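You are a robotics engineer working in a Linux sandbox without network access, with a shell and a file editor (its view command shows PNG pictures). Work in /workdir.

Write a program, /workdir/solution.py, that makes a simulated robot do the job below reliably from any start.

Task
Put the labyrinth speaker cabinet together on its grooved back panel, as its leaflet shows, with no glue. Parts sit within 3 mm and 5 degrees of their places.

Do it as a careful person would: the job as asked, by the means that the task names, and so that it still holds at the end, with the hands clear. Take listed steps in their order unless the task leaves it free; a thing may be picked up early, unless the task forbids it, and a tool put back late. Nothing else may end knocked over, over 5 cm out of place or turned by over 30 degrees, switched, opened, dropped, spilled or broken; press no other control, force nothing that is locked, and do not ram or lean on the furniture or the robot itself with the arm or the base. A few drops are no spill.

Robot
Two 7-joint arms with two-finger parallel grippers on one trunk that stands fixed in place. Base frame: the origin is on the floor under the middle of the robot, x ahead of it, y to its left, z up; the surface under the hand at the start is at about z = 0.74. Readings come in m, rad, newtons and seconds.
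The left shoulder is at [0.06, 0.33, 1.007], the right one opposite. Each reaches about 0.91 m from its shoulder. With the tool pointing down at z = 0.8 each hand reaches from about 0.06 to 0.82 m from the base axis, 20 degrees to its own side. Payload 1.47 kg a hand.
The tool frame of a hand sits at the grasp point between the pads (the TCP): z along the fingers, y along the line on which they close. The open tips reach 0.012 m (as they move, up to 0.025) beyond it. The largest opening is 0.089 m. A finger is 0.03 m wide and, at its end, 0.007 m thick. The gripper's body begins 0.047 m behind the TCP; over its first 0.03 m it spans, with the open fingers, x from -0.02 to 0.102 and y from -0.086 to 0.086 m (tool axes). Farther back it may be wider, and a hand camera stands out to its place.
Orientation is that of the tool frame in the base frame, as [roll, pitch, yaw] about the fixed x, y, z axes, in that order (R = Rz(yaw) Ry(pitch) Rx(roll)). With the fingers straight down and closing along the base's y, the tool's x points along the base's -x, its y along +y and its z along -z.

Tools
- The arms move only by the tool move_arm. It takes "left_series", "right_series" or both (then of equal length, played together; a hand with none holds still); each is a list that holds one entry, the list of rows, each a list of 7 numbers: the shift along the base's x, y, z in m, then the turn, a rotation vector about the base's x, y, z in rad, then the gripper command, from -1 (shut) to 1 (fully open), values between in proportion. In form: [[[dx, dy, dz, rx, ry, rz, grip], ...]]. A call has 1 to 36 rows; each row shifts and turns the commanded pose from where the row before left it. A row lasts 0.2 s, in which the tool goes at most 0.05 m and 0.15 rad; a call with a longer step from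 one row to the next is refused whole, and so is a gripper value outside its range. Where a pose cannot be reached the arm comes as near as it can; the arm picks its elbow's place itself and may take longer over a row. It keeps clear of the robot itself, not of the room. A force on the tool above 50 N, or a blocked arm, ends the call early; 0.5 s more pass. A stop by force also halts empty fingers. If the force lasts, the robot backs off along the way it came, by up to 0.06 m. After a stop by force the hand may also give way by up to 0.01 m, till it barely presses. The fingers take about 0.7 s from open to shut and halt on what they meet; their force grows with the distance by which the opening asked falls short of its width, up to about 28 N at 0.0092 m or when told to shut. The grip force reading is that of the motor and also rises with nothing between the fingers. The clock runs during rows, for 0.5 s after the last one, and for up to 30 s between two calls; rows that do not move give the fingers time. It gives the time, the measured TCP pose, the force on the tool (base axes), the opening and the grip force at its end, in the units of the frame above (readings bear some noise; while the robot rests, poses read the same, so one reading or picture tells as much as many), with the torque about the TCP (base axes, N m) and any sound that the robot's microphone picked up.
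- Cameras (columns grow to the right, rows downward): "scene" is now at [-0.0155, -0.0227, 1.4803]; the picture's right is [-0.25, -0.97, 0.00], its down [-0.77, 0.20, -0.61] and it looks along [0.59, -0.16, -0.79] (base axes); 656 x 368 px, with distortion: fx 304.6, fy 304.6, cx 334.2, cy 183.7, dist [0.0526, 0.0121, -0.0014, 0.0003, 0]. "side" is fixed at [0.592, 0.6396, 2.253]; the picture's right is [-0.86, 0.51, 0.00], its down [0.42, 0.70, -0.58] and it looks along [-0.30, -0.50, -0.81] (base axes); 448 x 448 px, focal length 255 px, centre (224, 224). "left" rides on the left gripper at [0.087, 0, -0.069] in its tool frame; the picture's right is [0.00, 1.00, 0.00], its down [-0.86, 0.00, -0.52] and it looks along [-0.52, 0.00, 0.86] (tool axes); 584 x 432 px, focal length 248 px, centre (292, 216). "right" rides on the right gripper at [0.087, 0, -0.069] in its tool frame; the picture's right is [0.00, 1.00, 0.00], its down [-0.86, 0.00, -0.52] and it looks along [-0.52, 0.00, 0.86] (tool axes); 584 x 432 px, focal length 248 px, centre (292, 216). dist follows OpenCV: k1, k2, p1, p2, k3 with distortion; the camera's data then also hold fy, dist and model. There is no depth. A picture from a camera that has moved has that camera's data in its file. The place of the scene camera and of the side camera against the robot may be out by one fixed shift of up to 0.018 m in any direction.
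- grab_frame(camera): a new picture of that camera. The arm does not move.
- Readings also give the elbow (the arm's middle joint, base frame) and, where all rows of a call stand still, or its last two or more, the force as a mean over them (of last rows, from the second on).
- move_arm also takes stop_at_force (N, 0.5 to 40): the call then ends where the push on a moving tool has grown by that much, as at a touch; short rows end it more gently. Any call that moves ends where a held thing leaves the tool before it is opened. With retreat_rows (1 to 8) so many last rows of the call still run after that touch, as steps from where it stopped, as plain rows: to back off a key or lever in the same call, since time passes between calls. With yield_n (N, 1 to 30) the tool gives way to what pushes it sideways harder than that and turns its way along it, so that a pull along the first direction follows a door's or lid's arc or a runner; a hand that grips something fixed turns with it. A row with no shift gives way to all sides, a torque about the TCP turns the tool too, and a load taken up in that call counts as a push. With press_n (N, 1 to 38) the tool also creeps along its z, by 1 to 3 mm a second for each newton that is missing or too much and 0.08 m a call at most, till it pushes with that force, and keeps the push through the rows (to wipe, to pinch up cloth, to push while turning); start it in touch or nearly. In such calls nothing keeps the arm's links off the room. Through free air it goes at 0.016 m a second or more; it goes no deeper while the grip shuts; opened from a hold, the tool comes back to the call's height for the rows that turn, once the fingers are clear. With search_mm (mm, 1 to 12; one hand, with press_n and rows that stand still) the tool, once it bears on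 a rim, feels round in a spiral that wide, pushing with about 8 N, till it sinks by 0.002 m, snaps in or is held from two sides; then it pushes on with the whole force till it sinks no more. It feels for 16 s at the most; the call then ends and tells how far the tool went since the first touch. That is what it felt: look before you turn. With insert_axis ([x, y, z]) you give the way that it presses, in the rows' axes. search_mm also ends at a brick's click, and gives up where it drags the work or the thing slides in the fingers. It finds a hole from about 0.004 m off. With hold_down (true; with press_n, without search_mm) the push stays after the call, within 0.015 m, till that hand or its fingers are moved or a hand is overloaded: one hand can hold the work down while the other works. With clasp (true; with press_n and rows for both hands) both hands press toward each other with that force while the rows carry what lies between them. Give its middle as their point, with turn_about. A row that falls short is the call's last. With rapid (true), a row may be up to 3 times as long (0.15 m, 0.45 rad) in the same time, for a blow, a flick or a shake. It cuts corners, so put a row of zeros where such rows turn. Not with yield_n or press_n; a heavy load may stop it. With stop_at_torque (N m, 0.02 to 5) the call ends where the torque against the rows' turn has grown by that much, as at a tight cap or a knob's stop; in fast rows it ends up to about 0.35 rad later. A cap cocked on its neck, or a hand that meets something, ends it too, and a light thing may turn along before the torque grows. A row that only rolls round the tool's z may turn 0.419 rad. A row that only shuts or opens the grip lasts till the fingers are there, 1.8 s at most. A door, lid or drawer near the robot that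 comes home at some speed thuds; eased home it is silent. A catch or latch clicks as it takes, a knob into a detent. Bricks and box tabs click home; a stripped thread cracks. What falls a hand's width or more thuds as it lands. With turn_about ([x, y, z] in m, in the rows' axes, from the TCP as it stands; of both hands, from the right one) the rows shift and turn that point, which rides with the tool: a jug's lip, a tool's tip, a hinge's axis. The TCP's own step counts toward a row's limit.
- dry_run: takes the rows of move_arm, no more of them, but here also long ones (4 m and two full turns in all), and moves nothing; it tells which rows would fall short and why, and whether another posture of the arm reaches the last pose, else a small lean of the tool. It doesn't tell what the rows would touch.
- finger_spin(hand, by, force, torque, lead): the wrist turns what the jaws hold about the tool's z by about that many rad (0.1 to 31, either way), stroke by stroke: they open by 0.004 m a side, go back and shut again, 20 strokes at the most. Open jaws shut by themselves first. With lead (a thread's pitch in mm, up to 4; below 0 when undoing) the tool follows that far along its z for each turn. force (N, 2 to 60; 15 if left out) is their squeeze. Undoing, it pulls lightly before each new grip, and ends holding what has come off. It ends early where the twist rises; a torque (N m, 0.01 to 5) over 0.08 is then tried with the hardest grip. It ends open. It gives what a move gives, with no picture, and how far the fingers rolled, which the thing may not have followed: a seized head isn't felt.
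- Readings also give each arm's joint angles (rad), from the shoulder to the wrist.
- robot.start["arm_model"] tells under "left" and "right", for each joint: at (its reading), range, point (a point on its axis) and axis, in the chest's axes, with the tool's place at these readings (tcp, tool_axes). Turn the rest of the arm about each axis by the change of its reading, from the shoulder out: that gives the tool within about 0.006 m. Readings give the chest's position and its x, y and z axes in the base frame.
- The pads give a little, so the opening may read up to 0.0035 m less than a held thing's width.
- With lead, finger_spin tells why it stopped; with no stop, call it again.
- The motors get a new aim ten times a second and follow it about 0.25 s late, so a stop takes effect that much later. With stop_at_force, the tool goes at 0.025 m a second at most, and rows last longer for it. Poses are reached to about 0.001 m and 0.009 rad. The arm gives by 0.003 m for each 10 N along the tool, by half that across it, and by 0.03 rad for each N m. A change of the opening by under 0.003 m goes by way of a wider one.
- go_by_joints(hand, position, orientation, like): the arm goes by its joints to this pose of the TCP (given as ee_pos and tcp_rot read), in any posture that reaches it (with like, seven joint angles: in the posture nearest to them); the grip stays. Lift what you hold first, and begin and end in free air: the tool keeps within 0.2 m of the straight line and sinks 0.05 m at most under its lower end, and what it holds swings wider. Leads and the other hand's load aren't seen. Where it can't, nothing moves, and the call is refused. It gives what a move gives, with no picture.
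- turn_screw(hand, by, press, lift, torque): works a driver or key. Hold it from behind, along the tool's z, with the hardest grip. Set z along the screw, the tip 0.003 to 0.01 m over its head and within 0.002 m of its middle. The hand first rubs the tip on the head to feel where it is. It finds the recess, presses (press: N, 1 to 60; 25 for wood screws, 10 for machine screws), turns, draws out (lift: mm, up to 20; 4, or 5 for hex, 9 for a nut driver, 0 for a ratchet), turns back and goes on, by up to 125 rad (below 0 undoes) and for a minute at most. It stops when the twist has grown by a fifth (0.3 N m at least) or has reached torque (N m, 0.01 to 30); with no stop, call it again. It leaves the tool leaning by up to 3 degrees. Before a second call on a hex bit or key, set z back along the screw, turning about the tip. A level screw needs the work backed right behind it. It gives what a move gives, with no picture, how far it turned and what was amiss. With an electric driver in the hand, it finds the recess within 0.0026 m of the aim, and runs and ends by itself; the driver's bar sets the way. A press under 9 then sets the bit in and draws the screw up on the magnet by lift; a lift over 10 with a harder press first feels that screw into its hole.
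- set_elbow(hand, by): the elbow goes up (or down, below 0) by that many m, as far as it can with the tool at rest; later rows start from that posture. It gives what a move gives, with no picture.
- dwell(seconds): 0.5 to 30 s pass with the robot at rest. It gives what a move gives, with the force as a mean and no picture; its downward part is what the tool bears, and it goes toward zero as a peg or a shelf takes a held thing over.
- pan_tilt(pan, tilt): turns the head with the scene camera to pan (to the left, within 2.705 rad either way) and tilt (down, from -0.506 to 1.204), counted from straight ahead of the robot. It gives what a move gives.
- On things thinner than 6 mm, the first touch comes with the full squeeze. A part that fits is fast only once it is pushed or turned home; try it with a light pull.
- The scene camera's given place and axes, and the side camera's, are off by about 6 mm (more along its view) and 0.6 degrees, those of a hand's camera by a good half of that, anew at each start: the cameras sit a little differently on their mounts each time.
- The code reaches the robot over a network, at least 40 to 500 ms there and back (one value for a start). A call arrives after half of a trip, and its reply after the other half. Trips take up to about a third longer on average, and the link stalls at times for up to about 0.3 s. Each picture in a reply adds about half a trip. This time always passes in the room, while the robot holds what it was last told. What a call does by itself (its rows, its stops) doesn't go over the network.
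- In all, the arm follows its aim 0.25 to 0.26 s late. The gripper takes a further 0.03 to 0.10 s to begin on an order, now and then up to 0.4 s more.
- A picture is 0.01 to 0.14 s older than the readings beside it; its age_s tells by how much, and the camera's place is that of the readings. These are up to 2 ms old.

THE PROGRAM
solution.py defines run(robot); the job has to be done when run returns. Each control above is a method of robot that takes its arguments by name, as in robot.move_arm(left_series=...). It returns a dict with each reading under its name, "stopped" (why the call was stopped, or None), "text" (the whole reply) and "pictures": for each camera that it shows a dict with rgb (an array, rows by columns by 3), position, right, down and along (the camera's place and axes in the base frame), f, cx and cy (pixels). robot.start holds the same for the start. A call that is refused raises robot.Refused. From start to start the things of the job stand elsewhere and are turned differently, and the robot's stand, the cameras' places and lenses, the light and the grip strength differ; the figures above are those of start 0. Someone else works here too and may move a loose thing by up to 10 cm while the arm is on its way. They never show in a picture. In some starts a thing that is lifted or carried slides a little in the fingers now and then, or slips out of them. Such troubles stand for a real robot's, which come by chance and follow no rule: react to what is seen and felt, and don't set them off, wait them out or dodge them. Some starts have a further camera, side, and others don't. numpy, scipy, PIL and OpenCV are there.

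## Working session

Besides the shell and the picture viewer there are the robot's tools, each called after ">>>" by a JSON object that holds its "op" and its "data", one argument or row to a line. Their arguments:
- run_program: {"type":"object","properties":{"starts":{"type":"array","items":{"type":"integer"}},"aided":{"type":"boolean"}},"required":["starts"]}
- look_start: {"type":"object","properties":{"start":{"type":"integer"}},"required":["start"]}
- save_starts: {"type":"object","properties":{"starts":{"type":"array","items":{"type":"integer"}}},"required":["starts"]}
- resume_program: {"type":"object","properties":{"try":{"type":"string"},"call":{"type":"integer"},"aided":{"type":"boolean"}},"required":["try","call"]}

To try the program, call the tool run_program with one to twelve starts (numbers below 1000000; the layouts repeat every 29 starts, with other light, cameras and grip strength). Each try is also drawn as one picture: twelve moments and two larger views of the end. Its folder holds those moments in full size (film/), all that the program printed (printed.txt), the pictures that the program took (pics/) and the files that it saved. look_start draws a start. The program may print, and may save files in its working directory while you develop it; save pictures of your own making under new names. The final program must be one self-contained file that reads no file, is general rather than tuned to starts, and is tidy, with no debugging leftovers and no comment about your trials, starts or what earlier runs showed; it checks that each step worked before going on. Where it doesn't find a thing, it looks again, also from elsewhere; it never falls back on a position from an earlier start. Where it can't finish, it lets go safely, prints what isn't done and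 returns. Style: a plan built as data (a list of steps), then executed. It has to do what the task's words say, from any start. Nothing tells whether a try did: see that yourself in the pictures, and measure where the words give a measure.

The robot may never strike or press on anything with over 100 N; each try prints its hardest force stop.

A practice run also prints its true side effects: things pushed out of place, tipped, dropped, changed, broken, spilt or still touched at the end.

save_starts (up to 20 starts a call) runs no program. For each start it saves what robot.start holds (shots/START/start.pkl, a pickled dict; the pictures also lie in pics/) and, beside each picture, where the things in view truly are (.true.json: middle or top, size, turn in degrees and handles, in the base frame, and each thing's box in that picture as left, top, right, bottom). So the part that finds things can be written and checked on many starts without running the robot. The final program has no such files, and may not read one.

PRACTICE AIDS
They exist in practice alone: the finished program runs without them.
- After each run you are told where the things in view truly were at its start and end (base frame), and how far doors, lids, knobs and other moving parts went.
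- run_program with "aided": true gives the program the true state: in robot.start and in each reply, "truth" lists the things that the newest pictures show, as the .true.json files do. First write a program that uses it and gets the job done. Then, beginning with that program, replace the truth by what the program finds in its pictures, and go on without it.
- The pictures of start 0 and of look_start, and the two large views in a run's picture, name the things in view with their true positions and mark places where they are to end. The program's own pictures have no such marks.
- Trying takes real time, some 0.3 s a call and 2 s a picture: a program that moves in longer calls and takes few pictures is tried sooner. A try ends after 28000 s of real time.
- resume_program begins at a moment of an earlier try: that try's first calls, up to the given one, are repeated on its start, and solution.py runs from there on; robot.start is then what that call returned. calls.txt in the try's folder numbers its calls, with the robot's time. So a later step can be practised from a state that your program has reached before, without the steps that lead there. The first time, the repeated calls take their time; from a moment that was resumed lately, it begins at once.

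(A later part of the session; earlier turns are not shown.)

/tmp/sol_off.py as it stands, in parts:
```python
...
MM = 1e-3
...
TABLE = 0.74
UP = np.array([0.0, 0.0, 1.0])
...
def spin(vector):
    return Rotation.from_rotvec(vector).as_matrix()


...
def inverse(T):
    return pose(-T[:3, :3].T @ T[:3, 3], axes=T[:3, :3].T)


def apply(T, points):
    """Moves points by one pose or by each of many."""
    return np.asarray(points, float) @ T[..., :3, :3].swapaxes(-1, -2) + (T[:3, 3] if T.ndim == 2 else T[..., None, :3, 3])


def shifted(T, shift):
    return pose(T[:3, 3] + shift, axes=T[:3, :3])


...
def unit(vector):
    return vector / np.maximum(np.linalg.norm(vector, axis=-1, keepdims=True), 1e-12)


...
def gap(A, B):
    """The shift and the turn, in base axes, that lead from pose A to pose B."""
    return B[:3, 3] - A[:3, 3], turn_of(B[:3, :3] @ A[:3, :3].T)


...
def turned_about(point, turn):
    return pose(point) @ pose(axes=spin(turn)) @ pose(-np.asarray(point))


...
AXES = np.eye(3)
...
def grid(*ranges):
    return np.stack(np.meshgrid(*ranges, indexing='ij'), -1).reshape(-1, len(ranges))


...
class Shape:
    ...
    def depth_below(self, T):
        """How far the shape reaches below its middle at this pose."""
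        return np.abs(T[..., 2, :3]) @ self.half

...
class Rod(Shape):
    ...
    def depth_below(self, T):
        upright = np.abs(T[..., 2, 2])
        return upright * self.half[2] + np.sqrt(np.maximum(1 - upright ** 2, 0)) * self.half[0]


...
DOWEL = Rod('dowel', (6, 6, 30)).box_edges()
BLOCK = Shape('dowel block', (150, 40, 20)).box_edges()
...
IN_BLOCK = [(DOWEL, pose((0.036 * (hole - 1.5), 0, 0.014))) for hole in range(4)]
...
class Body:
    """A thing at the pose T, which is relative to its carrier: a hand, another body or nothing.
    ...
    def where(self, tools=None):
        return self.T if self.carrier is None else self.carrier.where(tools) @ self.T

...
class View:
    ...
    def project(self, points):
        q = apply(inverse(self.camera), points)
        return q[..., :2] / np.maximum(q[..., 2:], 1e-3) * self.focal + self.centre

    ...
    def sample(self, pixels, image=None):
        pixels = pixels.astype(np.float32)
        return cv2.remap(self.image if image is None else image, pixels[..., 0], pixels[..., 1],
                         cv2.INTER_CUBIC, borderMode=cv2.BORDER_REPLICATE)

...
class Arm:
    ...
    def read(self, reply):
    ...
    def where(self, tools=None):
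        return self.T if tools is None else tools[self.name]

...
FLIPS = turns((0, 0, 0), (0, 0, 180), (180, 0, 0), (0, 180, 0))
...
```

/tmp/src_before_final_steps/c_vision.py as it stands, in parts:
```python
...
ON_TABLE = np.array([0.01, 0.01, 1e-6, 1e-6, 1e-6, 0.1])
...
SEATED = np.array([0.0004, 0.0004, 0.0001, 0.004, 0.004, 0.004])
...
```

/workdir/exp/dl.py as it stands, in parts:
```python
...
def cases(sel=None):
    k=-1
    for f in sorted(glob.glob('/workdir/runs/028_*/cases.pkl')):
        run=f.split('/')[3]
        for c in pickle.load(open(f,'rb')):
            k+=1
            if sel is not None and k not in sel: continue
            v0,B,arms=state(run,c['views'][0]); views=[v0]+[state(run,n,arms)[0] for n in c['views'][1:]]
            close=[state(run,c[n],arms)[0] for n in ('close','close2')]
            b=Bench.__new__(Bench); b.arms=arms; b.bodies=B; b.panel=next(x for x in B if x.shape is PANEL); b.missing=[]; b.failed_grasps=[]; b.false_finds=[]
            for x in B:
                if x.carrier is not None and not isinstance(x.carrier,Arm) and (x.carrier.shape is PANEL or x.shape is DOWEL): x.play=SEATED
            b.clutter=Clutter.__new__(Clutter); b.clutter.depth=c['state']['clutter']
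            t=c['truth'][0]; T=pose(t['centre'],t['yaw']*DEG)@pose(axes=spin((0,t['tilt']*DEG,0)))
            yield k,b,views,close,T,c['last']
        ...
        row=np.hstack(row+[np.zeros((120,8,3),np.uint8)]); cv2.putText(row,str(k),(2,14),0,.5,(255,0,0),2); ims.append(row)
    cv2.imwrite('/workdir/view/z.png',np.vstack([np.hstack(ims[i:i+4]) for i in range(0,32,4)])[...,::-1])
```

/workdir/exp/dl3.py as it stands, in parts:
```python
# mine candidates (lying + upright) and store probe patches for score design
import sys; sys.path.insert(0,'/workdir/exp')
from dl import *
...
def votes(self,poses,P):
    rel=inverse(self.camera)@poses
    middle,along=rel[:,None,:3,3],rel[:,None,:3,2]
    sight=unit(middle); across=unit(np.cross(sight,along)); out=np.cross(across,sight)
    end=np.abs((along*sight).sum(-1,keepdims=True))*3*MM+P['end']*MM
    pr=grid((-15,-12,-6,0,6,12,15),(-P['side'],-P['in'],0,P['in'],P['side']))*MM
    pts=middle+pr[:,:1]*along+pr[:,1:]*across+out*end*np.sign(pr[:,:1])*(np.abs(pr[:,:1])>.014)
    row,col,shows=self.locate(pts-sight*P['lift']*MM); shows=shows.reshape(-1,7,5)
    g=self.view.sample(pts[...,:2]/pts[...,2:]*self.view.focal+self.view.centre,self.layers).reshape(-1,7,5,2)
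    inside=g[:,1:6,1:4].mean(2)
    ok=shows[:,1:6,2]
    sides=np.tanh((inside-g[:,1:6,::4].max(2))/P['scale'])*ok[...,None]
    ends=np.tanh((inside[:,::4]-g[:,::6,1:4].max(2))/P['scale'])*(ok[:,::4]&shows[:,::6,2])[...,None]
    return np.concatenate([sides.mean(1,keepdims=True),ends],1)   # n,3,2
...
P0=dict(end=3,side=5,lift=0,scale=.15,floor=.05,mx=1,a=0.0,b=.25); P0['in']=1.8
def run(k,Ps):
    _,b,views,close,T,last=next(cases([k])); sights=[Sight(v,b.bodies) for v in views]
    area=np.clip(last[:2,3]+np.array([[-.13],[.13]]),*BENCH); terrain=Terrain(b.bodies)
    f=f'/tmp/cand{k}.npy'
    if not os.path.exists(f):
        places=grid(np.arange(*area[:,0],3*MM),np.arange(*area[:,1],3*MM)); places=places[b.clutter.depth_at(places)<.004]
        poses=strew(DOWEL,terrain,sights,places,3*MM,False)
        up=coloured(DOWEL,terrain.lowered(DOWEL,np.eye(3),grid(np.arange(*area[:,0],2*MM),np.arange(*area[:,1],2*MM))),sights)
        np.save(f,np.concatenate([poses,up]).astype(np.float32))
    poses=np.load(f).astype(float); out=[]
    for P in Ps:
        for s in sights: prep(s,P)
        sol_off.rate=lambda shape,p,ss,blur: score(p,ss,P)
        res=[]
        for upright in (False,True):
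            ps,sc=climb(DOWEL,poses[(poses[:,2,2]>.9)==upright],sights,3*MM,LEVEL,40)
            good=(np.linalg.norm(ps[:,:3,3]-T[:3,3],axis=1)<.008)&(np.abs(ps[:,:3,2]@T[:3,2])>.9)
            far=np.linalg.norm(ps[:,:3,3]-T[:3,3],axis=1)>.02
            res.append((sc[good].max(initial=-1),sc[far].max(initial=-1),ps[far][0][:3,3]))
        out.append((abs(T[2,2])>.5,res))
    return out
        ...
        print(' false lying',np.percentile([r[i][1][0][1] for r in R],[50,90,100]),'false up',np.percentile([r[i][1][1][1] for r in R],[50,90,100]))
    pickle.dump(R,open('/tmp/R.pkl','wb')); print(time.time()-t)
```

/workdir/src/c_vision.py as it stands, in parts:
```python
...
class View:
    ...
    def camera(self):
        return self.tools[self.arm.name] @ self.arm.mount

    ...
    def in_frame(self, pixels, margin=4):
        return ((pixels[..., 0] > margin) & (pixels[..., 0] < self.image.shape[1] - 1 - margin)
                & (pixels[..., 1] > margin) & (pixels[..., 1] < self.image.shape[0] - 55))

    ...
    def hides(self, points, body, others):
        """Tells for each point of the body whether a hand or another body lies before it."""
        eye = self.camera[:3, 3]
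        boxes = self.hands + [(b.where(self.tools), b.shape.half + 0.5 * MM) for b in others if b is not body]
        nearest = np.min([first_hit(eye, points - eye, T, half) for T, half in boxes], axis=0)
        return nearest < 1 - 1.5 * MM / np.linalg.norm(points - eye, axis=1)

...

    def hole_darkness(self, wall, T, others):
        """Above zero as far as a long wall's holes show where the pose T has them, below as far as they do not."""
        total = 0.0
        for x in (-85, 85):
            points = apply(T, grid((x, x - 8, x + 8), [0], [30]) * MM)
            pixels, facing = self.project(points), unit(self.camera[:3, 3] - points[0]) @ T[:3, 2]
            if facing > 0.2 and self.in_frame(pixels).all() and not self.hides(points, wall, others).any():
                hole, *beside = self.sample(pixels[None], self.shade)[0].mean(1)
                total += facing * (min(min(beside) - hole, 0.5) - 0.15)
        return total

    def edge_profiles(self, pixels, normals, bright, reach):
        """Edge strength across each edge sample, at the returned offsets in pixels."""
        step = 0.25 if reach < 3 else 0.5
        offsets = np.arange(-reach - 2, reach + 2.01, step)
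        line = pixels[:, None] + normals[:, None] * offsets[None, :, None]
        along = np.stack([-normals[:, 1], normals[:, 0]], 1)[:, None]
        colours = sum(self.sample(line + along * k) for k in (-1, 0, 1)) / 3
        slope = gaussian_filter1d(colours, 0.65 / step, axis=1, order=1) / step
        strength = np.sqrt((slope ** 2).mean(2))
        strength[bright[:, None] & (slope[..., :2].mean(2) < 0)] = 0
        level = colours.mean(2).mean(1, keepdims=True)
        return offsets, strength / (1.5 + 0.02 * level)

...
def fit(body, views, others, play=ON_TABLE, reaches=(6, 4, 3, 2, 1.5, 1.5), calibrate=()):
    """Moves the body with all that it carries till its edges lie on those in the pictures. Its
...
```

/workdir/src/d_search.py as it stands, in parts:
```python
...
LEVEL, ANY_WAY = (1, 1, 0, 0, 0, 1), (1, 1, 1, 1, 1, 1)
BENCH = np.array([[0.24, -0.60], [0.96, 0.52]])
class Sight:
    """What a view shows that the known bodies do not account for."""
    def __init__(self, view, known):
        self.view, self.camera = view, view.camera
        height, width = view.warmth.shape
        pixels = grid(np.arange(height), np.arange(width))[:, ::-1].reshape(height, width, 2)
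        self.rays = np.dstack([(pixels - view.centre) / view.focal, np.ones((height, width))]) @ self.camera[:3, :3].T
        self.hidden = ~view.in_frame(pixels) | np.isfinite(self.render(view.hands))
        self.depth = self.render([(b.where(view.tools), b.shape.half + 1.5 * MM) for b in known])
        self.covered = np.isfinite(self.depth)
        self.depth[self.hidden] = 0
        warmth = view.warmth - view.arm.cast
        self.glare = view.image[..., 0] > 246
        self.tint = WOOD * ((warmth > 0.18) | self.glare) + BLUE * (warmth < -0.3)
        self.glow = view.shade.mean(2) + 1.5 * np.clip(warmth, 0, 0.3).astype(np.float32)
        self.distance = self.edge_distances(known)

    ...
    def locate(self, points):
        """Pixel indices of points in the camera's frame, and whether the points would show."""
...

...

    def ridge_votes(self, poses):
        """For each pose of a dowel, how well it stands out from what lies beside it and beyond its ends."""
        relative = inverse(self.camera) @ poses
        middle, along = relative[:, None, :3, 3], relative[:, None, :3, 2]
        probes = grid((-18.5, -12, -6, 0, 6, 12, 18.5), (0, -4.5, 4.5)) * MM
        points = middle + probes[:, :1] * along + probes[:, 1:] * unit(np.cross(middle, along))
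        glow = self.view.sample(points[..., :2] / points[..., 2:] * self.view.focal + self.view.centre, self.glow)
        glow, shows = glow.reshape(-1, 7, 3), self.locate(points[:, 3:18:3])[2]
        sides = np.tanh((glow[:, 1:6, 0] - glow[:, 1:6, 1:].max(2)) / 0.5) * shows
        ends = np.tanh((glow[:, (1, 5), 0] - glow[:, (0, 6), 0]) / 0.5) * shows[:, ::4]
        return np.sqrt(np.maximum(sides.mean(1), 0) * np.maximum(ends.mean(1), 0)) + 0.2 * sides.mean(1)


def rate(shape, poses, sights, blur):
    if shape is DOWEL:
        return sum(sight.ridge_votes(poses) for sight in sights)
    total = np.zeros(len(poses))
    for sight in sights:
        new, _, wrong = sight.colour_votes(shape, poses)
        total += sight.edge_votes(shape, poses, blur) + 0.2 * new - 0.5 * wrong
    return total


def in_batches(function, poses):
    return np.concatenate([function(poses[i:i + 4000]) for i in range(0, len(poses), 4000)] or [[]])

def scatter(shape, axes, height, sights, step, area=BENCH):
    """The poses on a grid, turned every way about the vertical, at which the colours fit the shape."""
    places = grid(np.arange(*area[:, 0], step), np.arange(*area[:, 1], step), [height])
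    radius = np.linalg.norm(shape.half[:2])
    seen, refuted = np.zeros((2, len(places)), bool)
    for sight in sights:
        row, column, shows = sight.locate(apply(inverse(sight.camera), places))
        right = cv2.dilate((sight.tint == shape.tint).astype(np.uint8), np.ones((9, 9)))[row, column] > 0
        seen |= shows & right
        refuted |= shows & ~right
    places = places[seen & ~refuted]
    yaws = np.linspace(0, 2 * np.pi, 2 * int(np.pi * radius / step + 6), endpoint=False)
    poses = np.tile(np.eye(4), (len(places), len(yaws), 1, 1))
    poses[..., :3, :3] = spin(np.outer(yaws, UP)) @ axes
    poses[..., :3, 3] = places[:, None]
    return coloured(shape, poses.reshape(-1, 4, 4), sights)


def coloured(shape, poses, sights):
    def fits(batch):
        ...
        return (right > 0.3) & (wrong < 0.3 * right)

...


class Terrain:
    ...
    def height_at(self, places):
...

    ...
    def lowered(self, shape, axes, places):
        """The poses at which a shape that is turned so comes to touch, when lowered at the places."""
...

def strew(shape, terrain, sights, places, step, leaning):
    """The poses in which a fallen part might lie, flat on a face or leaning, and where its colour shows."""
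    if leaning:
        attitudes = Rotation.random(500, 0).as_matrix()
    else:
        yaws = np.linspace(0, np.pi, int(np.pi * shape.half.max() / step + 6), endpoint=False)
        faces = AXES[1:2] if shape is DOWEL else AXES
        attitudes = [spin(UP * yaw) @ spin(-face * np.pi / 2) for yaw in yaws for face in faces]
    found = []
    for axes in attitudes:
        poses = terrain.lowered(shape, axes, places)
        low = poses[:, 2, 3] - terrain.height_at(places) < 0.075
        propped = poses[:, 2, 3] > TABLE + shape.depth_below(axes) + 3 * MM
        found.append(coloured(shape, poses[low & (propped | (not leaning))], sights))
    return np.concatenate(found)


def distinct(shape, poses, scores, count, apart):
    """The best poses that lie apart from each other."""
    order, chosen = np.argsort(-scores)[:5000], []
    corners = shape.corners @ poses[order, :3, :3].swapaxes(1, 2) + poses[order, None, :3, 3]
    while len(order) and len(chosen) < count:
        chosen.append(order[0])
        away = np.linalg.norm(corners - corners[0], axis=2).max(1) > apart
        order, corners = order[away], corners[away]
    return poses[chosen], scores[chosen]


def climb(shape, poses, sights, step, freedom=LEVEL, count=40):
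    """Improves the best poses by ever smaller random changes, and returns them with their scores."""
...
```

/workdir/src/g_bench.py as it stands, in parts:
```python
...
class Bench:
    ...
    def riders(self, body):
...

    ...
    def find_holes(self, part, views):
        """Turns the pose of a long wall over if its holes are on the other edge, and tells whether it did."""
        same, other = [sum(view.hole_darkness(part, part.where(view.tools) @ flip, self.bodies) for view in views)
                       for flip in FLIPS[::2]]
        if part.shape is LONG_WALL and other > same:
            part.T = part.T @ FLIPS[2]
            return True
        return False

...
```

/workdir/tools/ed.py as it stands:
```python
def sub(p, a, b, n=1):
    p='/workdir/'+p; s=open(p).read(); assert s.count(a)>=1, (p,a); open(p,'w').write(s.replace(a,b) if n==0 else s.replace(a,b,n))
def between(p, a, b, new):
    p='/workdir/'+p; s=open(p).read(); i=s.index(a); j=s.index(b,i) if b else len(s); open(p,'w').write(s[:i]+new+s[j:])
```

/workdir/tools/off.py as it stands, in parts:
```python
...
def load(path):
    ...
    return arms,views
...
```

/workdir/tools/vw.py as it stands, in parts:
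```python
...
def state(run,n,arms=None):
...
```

```bash
cd /workdir; sed -i 's/&(np.abs(ps\[:,:3,2\]@T\[:3,2\])>.9)//; s/Pool(4)/Pool(2)/' exp/dl3.py; OMP_NUM_THREADS=1 python3 exp/dl3.py "{}"; cat > exp/dl4.py <<'E'
import sys; sys.path.insert(0,'/workdir/exp')
from dl import *
R=pickle.load(open('/tmp/R.pkl','rb')); ims=[]
order=np.argsort([-r[0][1][0][1] for r in R])[:16]
for k,b,views,close,T,last in cases(order):
    row=[]; p=R[k][0][1][0][2]
    for v in views:
        x,y=v.project(p[None])[0]; r=26
        row.append(cv2.resize(cv2.getRectSubPix(v.image.astype(np.uint8),(2*r,2*r),(float(x),float(y))),(120,120),interpolation=cv2.INTER_CUBIC))
    row=np.hstack(row+[np.zeros((120,8,3),np.uint8)]); cv2.putText(row,f'{k} {R[k][0][1][0][1]:.2f} {(apply(inverse(b.panel.T),p)*1e3).round()}',(2,14),0,.5,(255,0,0),2); ims.append(row)
cv2.imwrite('/workdir/view/z.png',np.vstack([np.hstack(ims[i:i+4]) for i in range(0,16,4)])[...,::-1])
E
python3 exp/dl4.py
```

```text
['{}']
 lying 0:-100/79 1:98/62 4:-100/88 5:68/76 6:-100/87 7:98/57 8:-100/88 9:100/79 11:46/69 13:98/57 15:94/64 16:44/79 17:29/64 20:91/79 21:60/69 22:59/76 23:98/55 25:-100/54 28:-100/78 29:41/77 30:82/81
 up    2:34/41 3:87/49 10:63/42 12:-100/32 14:-100/40 18:72/52 19:98/48 24:70/43 26:68/31 27:73/42 31:98/42
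 false lying [0.72 0.83 0.88] false up [0.42 0.52 0.65]
32.05445885658264
```

View /workdir/view/z.png

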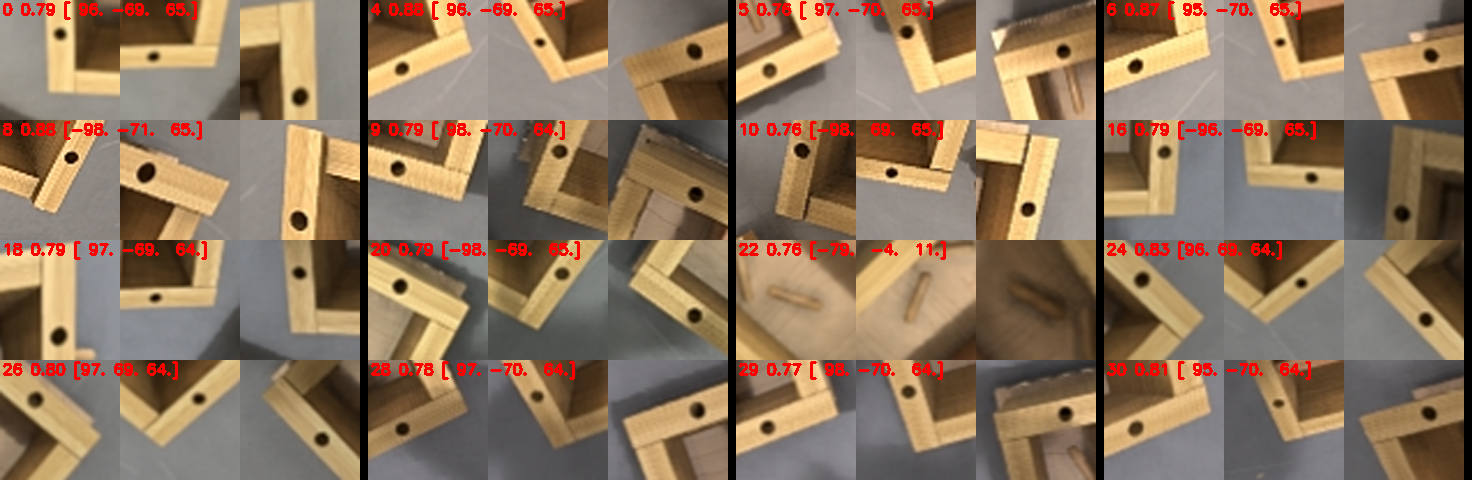

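```bash
cd /workdir; python3 - <<'E'
import sys; sys.path.insert(0,'tools')
from ed import *
between('exp/dl3.py',"    g=self.view.sample","def run(",'''    g=self.view.sample(pts[...,:2]/pts[...,2:]*self.view.focal+self.view.centre,self.layers).reshape(-1,7,5)
    inside=g[:,1:6,1:4].mean(2)
    ok=shows[:,1:6,2]
    g=np.where(shows,g,-np.inf)
    sides=np.tanh((inside-g[:,1:6,::4].max(2))/P['scale'])*(ok&shows[:,1:6,::4].any(2))
    ends=np.tanh((inside[:,::4]-g[:,::6,1:4].max(2))/P['scale'])*(ok[:,::4]&shows[:,::6,2])
    return np.c_[sides[:,:3].mean(1),sides[:,2:].mean(1),ends]
def score(poses,sights,P):
    v=sum(votes(s,poses,P) for s in sights)/len(sights)
    return np.maximum(v+P['floor'],0).prod(1)**(1/4)-P['floor']+P['lin']*v.mean(1)
def prep(s,P):
    sh=s.view.shade.mean(2); w=np.maximum(s.view.warmth-s.view.arm.cast,-.1)
    s.layers=(P['w']*w+P['a']*sh).astype(np.float32)
P0=dict(end=3,side=5,lift=0,scale=.1,floor=.05,w=1,a=0.0,lin=0.05); P0['in']=1.8
''')
sub('exp/dl.py',"            t=c['truth'][0]","            if k in (15,22,29,30,6,5): b.bodies=[x for x in B if x.shape is not DOWEL or x.carrier]\n            t=c['truth'][0]")
sub('exp/dl3.py',"far=np.linalg.norm(ps[:,:3,3]-T[:3,3],axis=1)>.02","far=np.all([np.linalg.norm(ps[:,:3,3]-c['truth'][0]['centre'],axis=1)>.02 for c in ALL[k//4*4:k+1]],0)")
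sub('exp/dl3.py',"def run(","ALL=[c for f in sorted(glob.glob('/workdir/runs/028_*/cases.pkl')) for c in pickle.load(open(f,'rb'))]\ndef run(")
E
OMP_NUM_THREADS=1 python3 exp/dl3.py "dict(a=.1)" "dict(side=4.5)" "dict(scale=.05)" "dict(w=-1,a=.2)" "dict(lift=-2)" "{}" | sed 's/-100/-/g'
```

```text
['dict(a=.1)']
 lying 0:33/81 1:105/65 4:33/95 5:87/80 6:29/93 7:105/49 8:50/93 9:105/82 11:-/60 13:105/49 15:105/52 16:83/77 17:55/60 20:101/81 21:70/69 22:75/56 23:105/43 25:-/65 28:23/77 29:63/80 30:96/83
 up    2:39/35 3:95/38 10:81/52 12:-/45 14:58/53 18:94/45 19:105/59 24:76/35 26:82/42 27:92/61 31:105/44
 false lying [0.68 0.86 0.95] false up [0.45 0.61 0.72]
['dict(side=4.5)']
 lying 0:32/82 1:104/64 4:-/95 5:88/78 6:27/92 7:103/49 8:44/93 9:105/83 11:-/56 13:104/50 15:94/53 16:63/81 17:40/67 20:102/84 21:68/68 22:71/74 23:104/44 25:-/57 28:17/80 29:46/81 30:97/85
 up    2:26/41 3:95/51 10:72/54 12:-/53 14:51/53 18:88/52 19:105/50 24:82/35 26:83/41 27:83/65 31:105/42
 false lying [0.71 0.85 0.95] false up [0.49 0.65 0.69]
['dict(scale=.05)']
 lying 0:49/97 1:105/84 4:-/103 5:92/82 6:-/103 7:105/70 8:55/103 9:105/97 11:-/66 13:105/65 15:105/54 16:74/96 17:60/87 20:105/99 21:70/85 22:89/85 23:105/72 25:-/78 28:25/97 29:57/97 30:105/100
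 up    2:39/62 3:95/58 10:86/46 12:-/65 14:66/64 18:99/60 19:105/56 24:87/53 26:91/53 27:91/79 31:105/55
 false lying [0.85 1.   1.03] false up [0.62 0.69 0.79]
['dict(w=-1,a=.2)']
 lying 0:-/39 1:-/68 4:27/33 5:20/28 6:-/37 7:-/47 8:-/35 9:-/61 11:-/35 13:-/48 15:-/40 16:-/36 17:-/79 20:14/29 21:-/54 22:-/44 23:-/36 25:-/42 28:-/35 29:-/28 30:-/23
 up    2:-/26 3:-/10 10:15/34 12:-/50 14:14/20 18:-/28 19:-/33 24:-/45 26:27/34 27:-/23 31:-/8
 false lying [0.37 0.6  0.79] false up [0.3  0.42 0.59]
['dict(lift=-2)']
 lying 0:37/83 1:105/67 4:-/96 5:89/76 6:28/94 7:104/56 8:48/95 9:105/83 11:-/60 13:105/53 15:102/53 16:65/82 17:40/71 20:102/84 21:69/70 22:75/82 23:105/57 25:-/62 28:19/82 29:47/83 30:98/78
 up    2:22/39 3:95/48 10:36/59 12:-/49 14:22/50 18:69/45 19:105/51 24:39/40 26:43/32 27:86/54 31:105/43
 false lying [0.73 0.92 0.96] false up [0.46 0.64 0.72]
['{}']
 lying 0:27/83 1:105/68 4:-/96 5:89/76 6:28/94 7:104/57 8:48/95 9:105/83 11:-/60 13:105/53 15:102/53 16:65/82 17:40/71 20:102/84 21:69/70 22:75/71 23:105/56 25:-/62 28:19/82 29:48/83 30:98/86
 up    2:28/47 3:95/51 10:75/53 12:-/52 14:51/54 18:88/54 19:105/55 24:81/39 26:84/41 27:86/66 31:105/43
 false lying [0.71 0.88 0.96] false up [0.52 0.66 0.71]
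112.0474693775177
```

```bash
cd /workdir; python3 - <<'E'
import sys; sys.path.insert(0,'tools')
from ed import *
sub('exp/dl3.py',"poses=np.load(f).astype(float); out=[]","poses=np.load(f).astype(float); out=[]; poses=poses[poses[:,2,3]-DOWEL.depth_below(poses)<TABLE+.065]")
sub('exp/dl3.py',"a=0.0,lin","a=0.1,lin")
E
OMP_NUM_THREADS=1 python3 exp/dl3.py "{}" | sed 's/-100/-/g'; python3 exp/dl4.py
```

```text
['{}']
 lying 0:37/25 1:105/33 4:33/30 5:87/59 6:29/57 7:105/49 8:50/32 9:105/40 11:-/60 13:105/49 15:105/52 16:83/25 17:54/33 20:101/30 21:70/43 22:75/38 23:105/39 25:-/29 28:23/34 29:63/49 30:96/28
 up    2:39/34 3:95/38 10:81/52 12:-/45 14:58/53 18:94/34 19:105/59 24:76/33 26:82/42 27:92/61 31:105/44
 false lying [0.41 0.59 0.67] false up [0.45 0.58 0.68]
21.824605703353882
```

View /workdir/view/z.png

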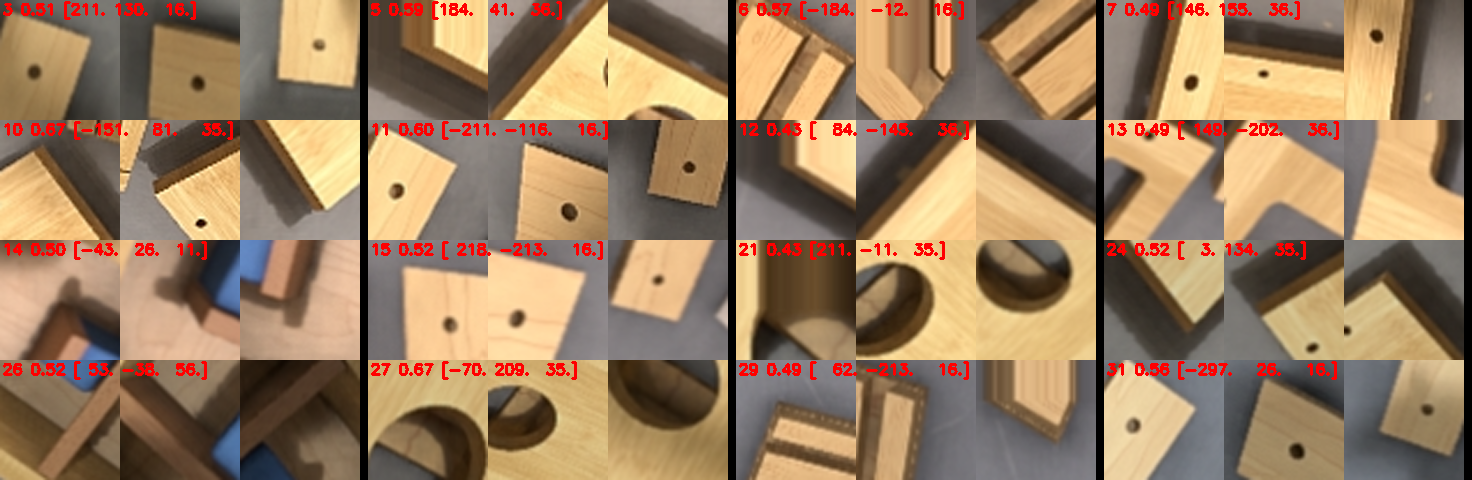

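```bash
cd /workdir; python3 - <<'E'
import sys; sys.path.insert(0,'tools')
from ed import *
between('exp/dl3.py',"    g=self.view.sample","def score(",'''    G=self.view.sample(pts[...,:2]/pts[...,2:]*self.view.focal+self.view.centre,self.layers).reshape(-1,7,5,2)
    g,s=G[...,0],G[...,1]
    inside=g[:,1:6,1:4].mean(2)
    dark=np.maximum(s[:,1:6,::4].max(2)-s[:,1:6,1:4].max(2)-P['dim'],0)
    inside=inside-P['dk']*dark-P['un']*np.abs(inside-np.median(inside,1,keepdims=True))
    ok=shows[:,1:6,2]
    g=np.where(shows,g,-np.inf)
    sides=np.tanh((inside-g[:,1:6,::4].max(2))/P['scale'])*(ok&shows[:,1:6,::4].any(2))
    ends=np.tanh((inside[:,::4]-g[:,::6,1:4].max(2))/P['scale'])*(ok[:,::4]&shows[:,::6,2])
    return np.c_[sides[:,:3].mean(1),sides[:,2:].mean(1),ends]
''')
sub('exp/dl3.py',"s.layers=(P['w']*w+P['a']*sh).astype","s.layers=np.dstack([P['w']*w+P['a']*sh,sh]).astype")
sub('exp/dl3.py',"a=0.1,lin","dim=.15,dk=0,un=0,a=0.1,lin")
E
OMP_NUM_THREADS=1 python3 exp/dl3.py "dict(a=.2)" "dict(a=.3)" "dict(dk=.5)" "dict(dk=.5,un=1)"  "dict(dk=1,dim=.1,a=.15)" "dict(dk=.5,a=.2,un=.5,floor=.15)" | sed 's/-100/-/g'
```

```text
['dict(a=.2)']
 lying 0:48/21 1:105/30 4:38/31 5:86/53 6:31/49 7:105/44 8:52/33 9:105/34 11:-/60 13:105/46 15:105/47 16:91/23 17:58/30 20:99/37 21:70/43 22:73/39 23:105/41 25:-/22 28:28/36 29:71/35 30:93/21
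 up    2:60/32 3:95/32 10:85/45 12:-/46 14:64/56 18:96/34 19:105/59 24:76/33 26:79/37 27:94/55 31:105/45
 false lying [0.36 0.59 0.67] false up [0.45 0.56 0.69]
['dict(a=.3)']
 lying 0:55/20 1:105/30 4:56/31 5:83/51 6:36/36 7:105/42 8:49/33 9:105/31 11:44/55 13:105/33 15:105/58 16:93/18 17:61/26 20:96/38 21:70/33 22:69/41 23:105/40 25:-/23 28:41/36 29:73/36 30:88/23
 up    2:76/34 3:95/33 10:83/42 12:-/43 14:67/51 18:97/34 19:104/41 24:75/34 26:73/27 27:95/46 31:105/47
 false lying [0.34 0.54 0.59] false up [0.39 0.53 0.69]
['dict(dk=.5)']
 lying 0:37/22 1:105/32 4:33/23 5:87/33 6:32/28 7:105/47 8:50/23 9:105/27 11:-/55 13:105/42 15:105/47 16:82/16 17:54/31 20:100/26 21:70/31 22:74/27 23:105/37 25:-/14 28:23/13 29:44/20 30:94/19
 up    2:39/30 3:95/35 10:73/53 12:-/34 14:42/53 18:94/34 19:104/46 24:73/32 26:73/22 27:92/61 31:105/43
 false lying [0.31 0.48 0.55] false up [0.34 0.53 0.68]
['dict(dk=.5,un=1)']
 lying 0:26/17 1:105/43 4:25/10 5:84/23 6:25/17 7:105/25 8:37/15 9:105/15 11:-/28 13:105/29 15:103/19 16:-/10 17:40/15 20:97/17 21:70/12 22:63/25 23:105/16 25:-/9 28:16/11 29:-/16 30:88/14
 up    2:-/29 3:95/22 10:51/33 12:-/23 14:27/50 18:82/32 19:101/30 24:58/22 26:54/19 27:92/38 31:105/2
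 false lying [0.17 0.29 0.53] false up [0.29 0.46 0.66]
['dict(dk=1,dim=.1,a=.15)']
 lying 0:43/16 1:105/30 4:35/19 5:84/18 6:32/29 7:105/44 8:43/21 9:105/22 11:-/50 13:105/37 15:105/37 16:80/16 17:57/28 20:92/13 21:70/27 22:66/26 23:105/34 25:-/10 28:25/13 29:15/17 30:83/17
 up    2:50/31 3:94/29 10:65/41 12:-/18 14:-/52 18:94/34 19:103/46 24:68/33 26:61/19 27:93/55 31:105/42
 false lying [0.28 0.42 0.54] false up [0.33 0.52 0.68]
['dict(dk=.5,a=.2,un=.5,floor=.15)']
 lying 0:46/12 1:105/22 4:47/17 5:84/21 6:34/26 7:105/36 8:43/11 9:105/25 11:-/37 13:105/30 15:105/23 16:83/12 17:48/23 20:95/21 21:70/22 22:66/24 23:105/32 25:-/12 28:28/17 29:51/19 30:88/15
 up    2:52/31 3:95/22 10:61/34 12:-/15 14:40/50 18:91/33 19:100/34 24:62/28 26:62/22 27:94/41 31:105/17
 false lying [0.23 0.35 0.46] false up [0.32 0.48 0.68]
83.45550584793091
```

```bash
cd /workdir; OMP_NUM_THREADS=1 python3 exp/dl3.py "dict(dk=.5,a=.3,un=.5,floor=.15)" "dict(dk=.5,a=.4,un=.7,floor=.15,scale=.13)" "dict(dk=.5,a=.3,un=.7,floor=.3)" "dict(dk=0,a=.4,un=.7,floor=.15,scale=.13)" | sed 's/-100/-/g'
```

```text
['dict(dk=.5,a=.3,un=.5,floor=.15)']
 lying 0:50/16 1:105/27 4:42/18 5:81/23 6:35/30 7:105/33 8:37/15 9:105/26 11:-/31 13:105/29 15:105/23 16:87/14 17:48/24 20:90/21 21:70/27 22:61/24 23:105/32 25:-/20 28:36/19 29:51/23 30:83/17
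 up    2:71/32 3:94/19 10:63/29 12:-/14 14:39/50 18:91/34 19:95/49 24:62/30 26:46/22 27:94/33 31:104/18
 false lying [0.24 0.32 0.51] false up [0.31 0.49 0.68]
['dict(dk=.5,a=.4,un=.7,floor=.15,scale=.13)']
 lying 0:49/14 1:105/26 4:33/13 5:67/26 6:32/25 7:105/28 8:24/11 9:105/26 11:-/23 13:105/27 15:105/20 16:74/15 17:48/28 20:69/19 21:70/28 22:42/24 23:105/27 25:-/22 28:35/22 29:42/22 30:63/16
 up    2:77/31 3:91/19 10:34/24 12:-/12 14:28/50 18:83/32 19:78/53 24:60/23 26:38/22 27:91/16 31:101/15
 false lying [0.23 0.28 0.5 ] false up [0.26 0.48 0.64]
['dict(dk=.5,a=.3,un=.7,floor=.3)']
 lying 0:49/16 1:105/27 4:44/15 5:81/23 6:37/29 7:105/31 8:34/14 9:105/30 11:28/31 13:105/30 15:105/25 16:85/15 17:53/26 20:89/22 21:70/28 22:57/27 23:105/31 25:-/20 28:37/19 29:50/26 30:81/15
 up    2:69/32 3:94/21 10:60/34 12:-/13 14:37/51 18:88/33 19:89/40 24:60/29 26:45/24 27:94/35 31:104/17
 false lying [0.26 0.31 0.55] false up [0.32 0.48 0.67]
['dict(dk=0,a=.4,un=.7,floor=.15,scale=.13)']
 lying 0:49/14 1:105/26 4:35/27 5:68/20 6:32/25 7:105/28 8:27/30 9:105/28 11:-/24 13:105/27 15:105/20 16:77/15 17:48/28 20:76/24 21:70/28 22:43/24 23:105/27 25:-/22 28:35/31 29:55/26 30:67/29
 up    2:77/31 3:93/19 10:46/34 12:-/12 14:50/50 18:85/33 19:87/54 24:61/23 26:50/22 27:94/19 31:103/15
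 false lying [0.26 0.32 0.5 ] false up [0.31 0.48 0.64]
56.230902910232544
```

```bash
cd /workdir; cat > /tmp/e.py <<'E'
import sys; sys.path.insert(0,'tools')
from ed import *
sub('src/d_search.py',"        self.glow = view.shade.mean(2) + 1.5 * np.clip(warmth, 0, 0.3).astype(np.float32)\n",
 "        shade = view.shade.mean(2)\n        self.glow = np.dstack([np.maximum(warmth, -0.1) + 0.3 * shade, shade]).astype(np.float32)\n")
between('src/d_search.py',"    def ridge_votes","    total = np.zeros(len(poses))",'''    def ridge_votes(self, poses):
        """For each pose of a dowel, how well each half and each end of it stands out as an even, warm bar."""
        relative = inverse(self.camera) @ poses
        middle, along = relative[:, None, :3, 3], relative[:, None, :3, 2]
        across = unit(np.cross(middle, along))
        beyond = np.cross(across, unit(middle)) * 3 * MM * (1 + np.abs((along * unit(middle)).sum(2, keepdims=True)))
        length, width = np.hsplit(grid((-15, -12, -6, 0, 6, 12, 15), (-5, -1.8, 0, 1.8, 5)), 2)
        points = middle + (length * along + width * across) * MM + np.fix(length / 15) * beyond
        shows = self.locate(points)[2].reshape(-1, 7, 5)
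        pixels = points[..., :2] / points[..., 2:] * self.view.focal + self.view.centre
        glow, shade = np.moveaxis(self.view.sample(pixels, self.glow).reshape(-1, 7, 5, 2), 3, 0)
        bar, around = glow[:, 1:6, 1:4].mean(2), np.where(shows, glow, -np.inf)
        dark = np.maximum(shade[:, 1:6, ::4].max(2) - shade[:, 1:6, 1:4].max(2) - 0.15, 0)
        bar = bar - 0.5 * dark - 0.6 * np.abs(bar - np.median(bar, 1, keepdims=True))
        sides = np.tanh(10 * (bar - around[:, 1:6, ::4].max(2))) * (shows[:, 1:6, 2] & shows[:, 1:6, ::4].any(2))
        ends = np.tanh(10 * (bar[:, ::4] - around[:, ::6, 1:4].max(2))) * (shows[:, 1::4, 2] & shows[:, ::6, 2])
        return np.c_[sides[:, :3].mean(1), sides[:, 2:].mean(1), ends]


def rate(shape, poses, sights, blur):
    if shape is DOWEL:
        votes = sum(sight.ridge_votes(poses) for sight in sights) / min(len(sights), 3)
        return np.maximum(votes + 0.25, 0).prod(1) ** 0.25 - 0.25 + 0.05 * votes.mean(1)
''')
between('src/d_search.py',"def scatter(","    yaws = np.linspace(0, 2 * np.pi",'''def tinted(shape, points, sights):
    """Tells for each point whether it shows, and always in the shape's colour."""
    seen, refuted = np.zeros((2, *points.shape[:-1]), bool)
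    for sight in sights:
        row, column, shows = sight.locate(apply(inverse(sight.camera), points))
        right = cv2.dilate((sight.tint == shape.tint).astype(np.uint8), np.ones((9, 9)))[row, column] > 0
        seen |= shows & right
        refuted |= shows & ~right
    return seen & ~refuted


def scatter(shape, axes, height, sights, step, area=BENCH):
    """The poses on a grid, turned every way about the vertical, at which the colours fit the shape."""
    places = grid(np.arange(*area[:, 0], step), np.arange(*area[:, 1], step), [height])
    places, radius = places[tinted(shape, places, sights)], np.linalg.norm(shape.half[:2])
''')
between('src/d_search.py',"def strew(","def distinct(",'''def strew(shape, terrain, sights, places, step, leaning):
    """The poses in which a fallen part might lie, flat on a face or leaning, and where its colour shows."""
    if leaning:
        attitudes = Rotation.random(500, 0).as_matrix()
    else:
        yaws = np.linspace(0, np.pi, int(np.pi * shape.half.max() / step + 6), endpoint=False)
        faces = AXES[1:2] if shape is DOWEL else AXES
        attitudes = [spin(UP * yaw) @ spin(-face * np.pi / 2) for yaw in yaws for face in faces]
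        attitudes += [np.eye(3)] * (shape is DOWEL)
    columns = np.c_[places, np.full(len(places), TABLE)][:, None] + np.arange(0.003, 0.1, 0.006)[:, None] * UP
    places, found = places[tinted(shape, columns, sights).any(1)], []
    for axes in attitudes:
        poses = terrain.lowered(shape, axes, places)
        low = poses[:, 2, 3] - terrain.height_at(places) < 0.075
        propped = poses[:, 2, 3] > TABLE + shape.depth_below(axes) + 3 * MM
        found.append(coloured(shape, poses[low & (propped | (not leaning))], sights))
    return np.concatenate(found)


''')
E
python3 /tmp/e.py; cat > exp/dl5.py <<'E'
import sys; sys.path.insert(0,'/workdir/exp')
from dl import *
out=[]
for k,b,views,close,T,last in cases():
    ss=[Sight(v,b.bodies) for v in close]; up=abs(T[2,2])>.5
    turned=[turned_about(T[:3,3],UP*y)@T for y in np.arange(0,np.pi if not up else .1,.15)]
    near=np.array([shifted(A,s*MM) for A in turned for s in grid(range(-6,7,2),range(-6,7,2),[0])])
    r=[]
    for s in (ss,ss[:1],ss[1:]):
        ps,sc=climb(DOWEL,near,s,3*MM,LEVEL,10); r.append(f'{sc[0]*100:.0f}')
        if s is ss: e=np.linalg.norm(ps[0][:3,3]-T[:3,3])*1e3
    out.append(f"{k}{'u' if up else ''}:{'/'.join(r)}({e:.1f})")
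print(' '.join(out))
E
python3 exp/dl5.py
```

```text
0:64/41/94(1.1) 1:105/105/105(0.1) 2u:84/62/92(0.7) 3u:89/62/105(0.8) 4:46/23/87(1.3) 5:48/19/97(0.2) 6:29/0/58(3.0) 7:105/105/105(0.2) 8:60/25/95(0.7) 9:105/105/105(0.3) 10u:71/58/94(2.0) 11:53/23/82(1.6) 12u:30/46/62(9.8) 13:89/62/105(2.4) 14u:31/0/61(0.8) 15:89/62/105(0.3) 16:73/49/97(2.0) 17:84/56/99(3.7) 18u:94/93/105(0.7) 19u:97/100/105(2.7) 20:89/86/96(1.0) 21:52/0/105(1.6) 22:49/0/98(0.8) 23:105/105/105(0.5) 24u:57/14/105(0.8) 25:9/24/24(10.8) 26u:82/59/99(1.2) 27u:89/62/105(2.5) 28:58/58/61(0.9) 29:46/0/91(1.1) 30:70/45/95(2.2) 31u:89/62/105(1.3)
```

```bash
cd /workdir; cat > /tmp/e.py <<'E'
import sys; sys.path.insert(0,'tools')
from ed import *
between('src/c_vision.py',"    def hole_darkness","    def edge_profiles",'''    def hole_darkness(self, body, T, holes, others):
        """Above zero as far as holes (mm) show in the body's top at the pose T, below as far as they do not."""
        total = 0.0
        for x in holes:
            points = apply(T, grid(np.array([x, x - 8, x + 8]) * MM, [0], body.shape.half[2:]))
            pixels, facing = self.project(points), unit(self.camera[:3, 3] - points[0]) @ T[:3, 2]
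            if facing > 0.2 and self.in_frame(pixels).all() and not self.hides(points, body, others).any():
                hole, *beside = self.sample(pixels[None], self.shade)[0].mean(1)
                total += facing * (min(min(beside) - hole, 0.5) - 0.15)
        return total

''')
sub('src/g_bench.py',"""        same, other = [sum(view.hole_darkness(part, part.where(view.tools) @ flip, self.bodies) for view in views)
                       for flip in FLIPS[::2]]""","""        same, other = [sum(view.hole_darkness(part, part.where(view.tools) @ flip, (-85, 85), self.bodies)
                           for view in views) for flip in FLIPS[::2]]""")
E
python3 /tmp/e.py; cat > exp/dl6.py <<'E'
import sys; sys.path.insert(0,'/workdir/exp')
from dl import *
full,empty=[],[]
for k,b,views,close,T,last in cases():
    block=[x for x in b.bodies if x.shape is BLOCK][0]
    if np.linalg.norm(block.T[:2,3]-last[:2,3])>.2: continue
    fit(block,views,b.bodies,ON_TABLE,(3,2,1.5))
    for _,H in IN_BLOCK:
        rider=[r for r in b.riders(block) if np.linalg.norm(gap(H,r.T)[0])<.01]
        others=[x for x in b.bodies if x not in rider]
        r=fit(Body(DOWEL,H,block),views,others,SEATED,(2,1.5))
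        ds=[]
        for v in views:
            pts=apply(block.T,grid(H[0,3]+np.array([0,-.008,.008]),[0],[.01])); px=v.project(pts)
            if v.in_frame(px).all() and not v.hides(pts,block,others).any():
                h,*s=v.sample(px[None],v.shade)[0].mean(1); ds.append(round(float(min(s)-h),2))
        (full if rider else empty).append((round(r.support,2),r.count,ds))
for n,x in (('full',full),('empty',empty)):
    print(n,len(x),'sup',np.percentile([e[0] for e in x],[0,10,50,90,100]),'dark mean',np.percentile([np.mean(e[2]) for e in x if e[2]],[0,10,50,90,100]),'min',np.percentile([np.min(e[2]) for e in x if e[2]],[0,10,50,90,100]))
E
python3 exp/dl6.py
```

```text
full 2 sup [0.76 0.78 0.84 0.91 0.93] dark mean [0.8  0.81 0.82 0.83 0.83] min [0.68 0.68 0.69 0.7  0.7 ]
empty 34 sup [0.23 0.33 0.49 0.66 0.77] dark mean [0.86 0.93 1.14 1.73 1.89] min [0.54 0.57 0.81 1.46 1.76]
```

```bash
cd /workdir; cat > exp/dl6.py <<'E'
import sys,re; sys.path.insert(0,'/workdir/exp')
from dl import *
full,empty=[],[]
for f in sorted(glob.glob('/workdir/runs/028_*/log.txt')):
    run=f.split('/')[3]
    for n in map(int,re.findall(r'fit dowel block v\[(\d+)\] r5',open(f).read())):
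        v,B,_=state(run,n); block=[x for x in B if x.shape is BLOCK][0]
        fit(block,[v],B,ON_TABLE,(5,3,2,1.5))
        for _,H in IN_BLOCK:
            rider=[r for r in B if r.carrier is block and np.linalg.norm(gap(H,r.T)[0])<.01]
            r=fit(Body(DOWEL,H,block),[v],[x for x in B if x not in rider],SEATED,(2,1.5))
            if r.count>20: (full if rider else empty).append((r.support,r.merit))
for n,x in (('full',full),('empty',empty)):
    print(n,len(x),np.percentile(x,[0,10,50,90,100],axis=0).T)
E
python3 exp/dl6.py
```

```text
full 76 [[0.34 0.6  0.77 0.9  1.  ]
 [0.33 0.46 0.65 0.76 0.87]]
empty 48 [[0.14 0.23 0.53 0.76 0.86]
 [0.11 0.19 0.4  0.6  0.75]]
```

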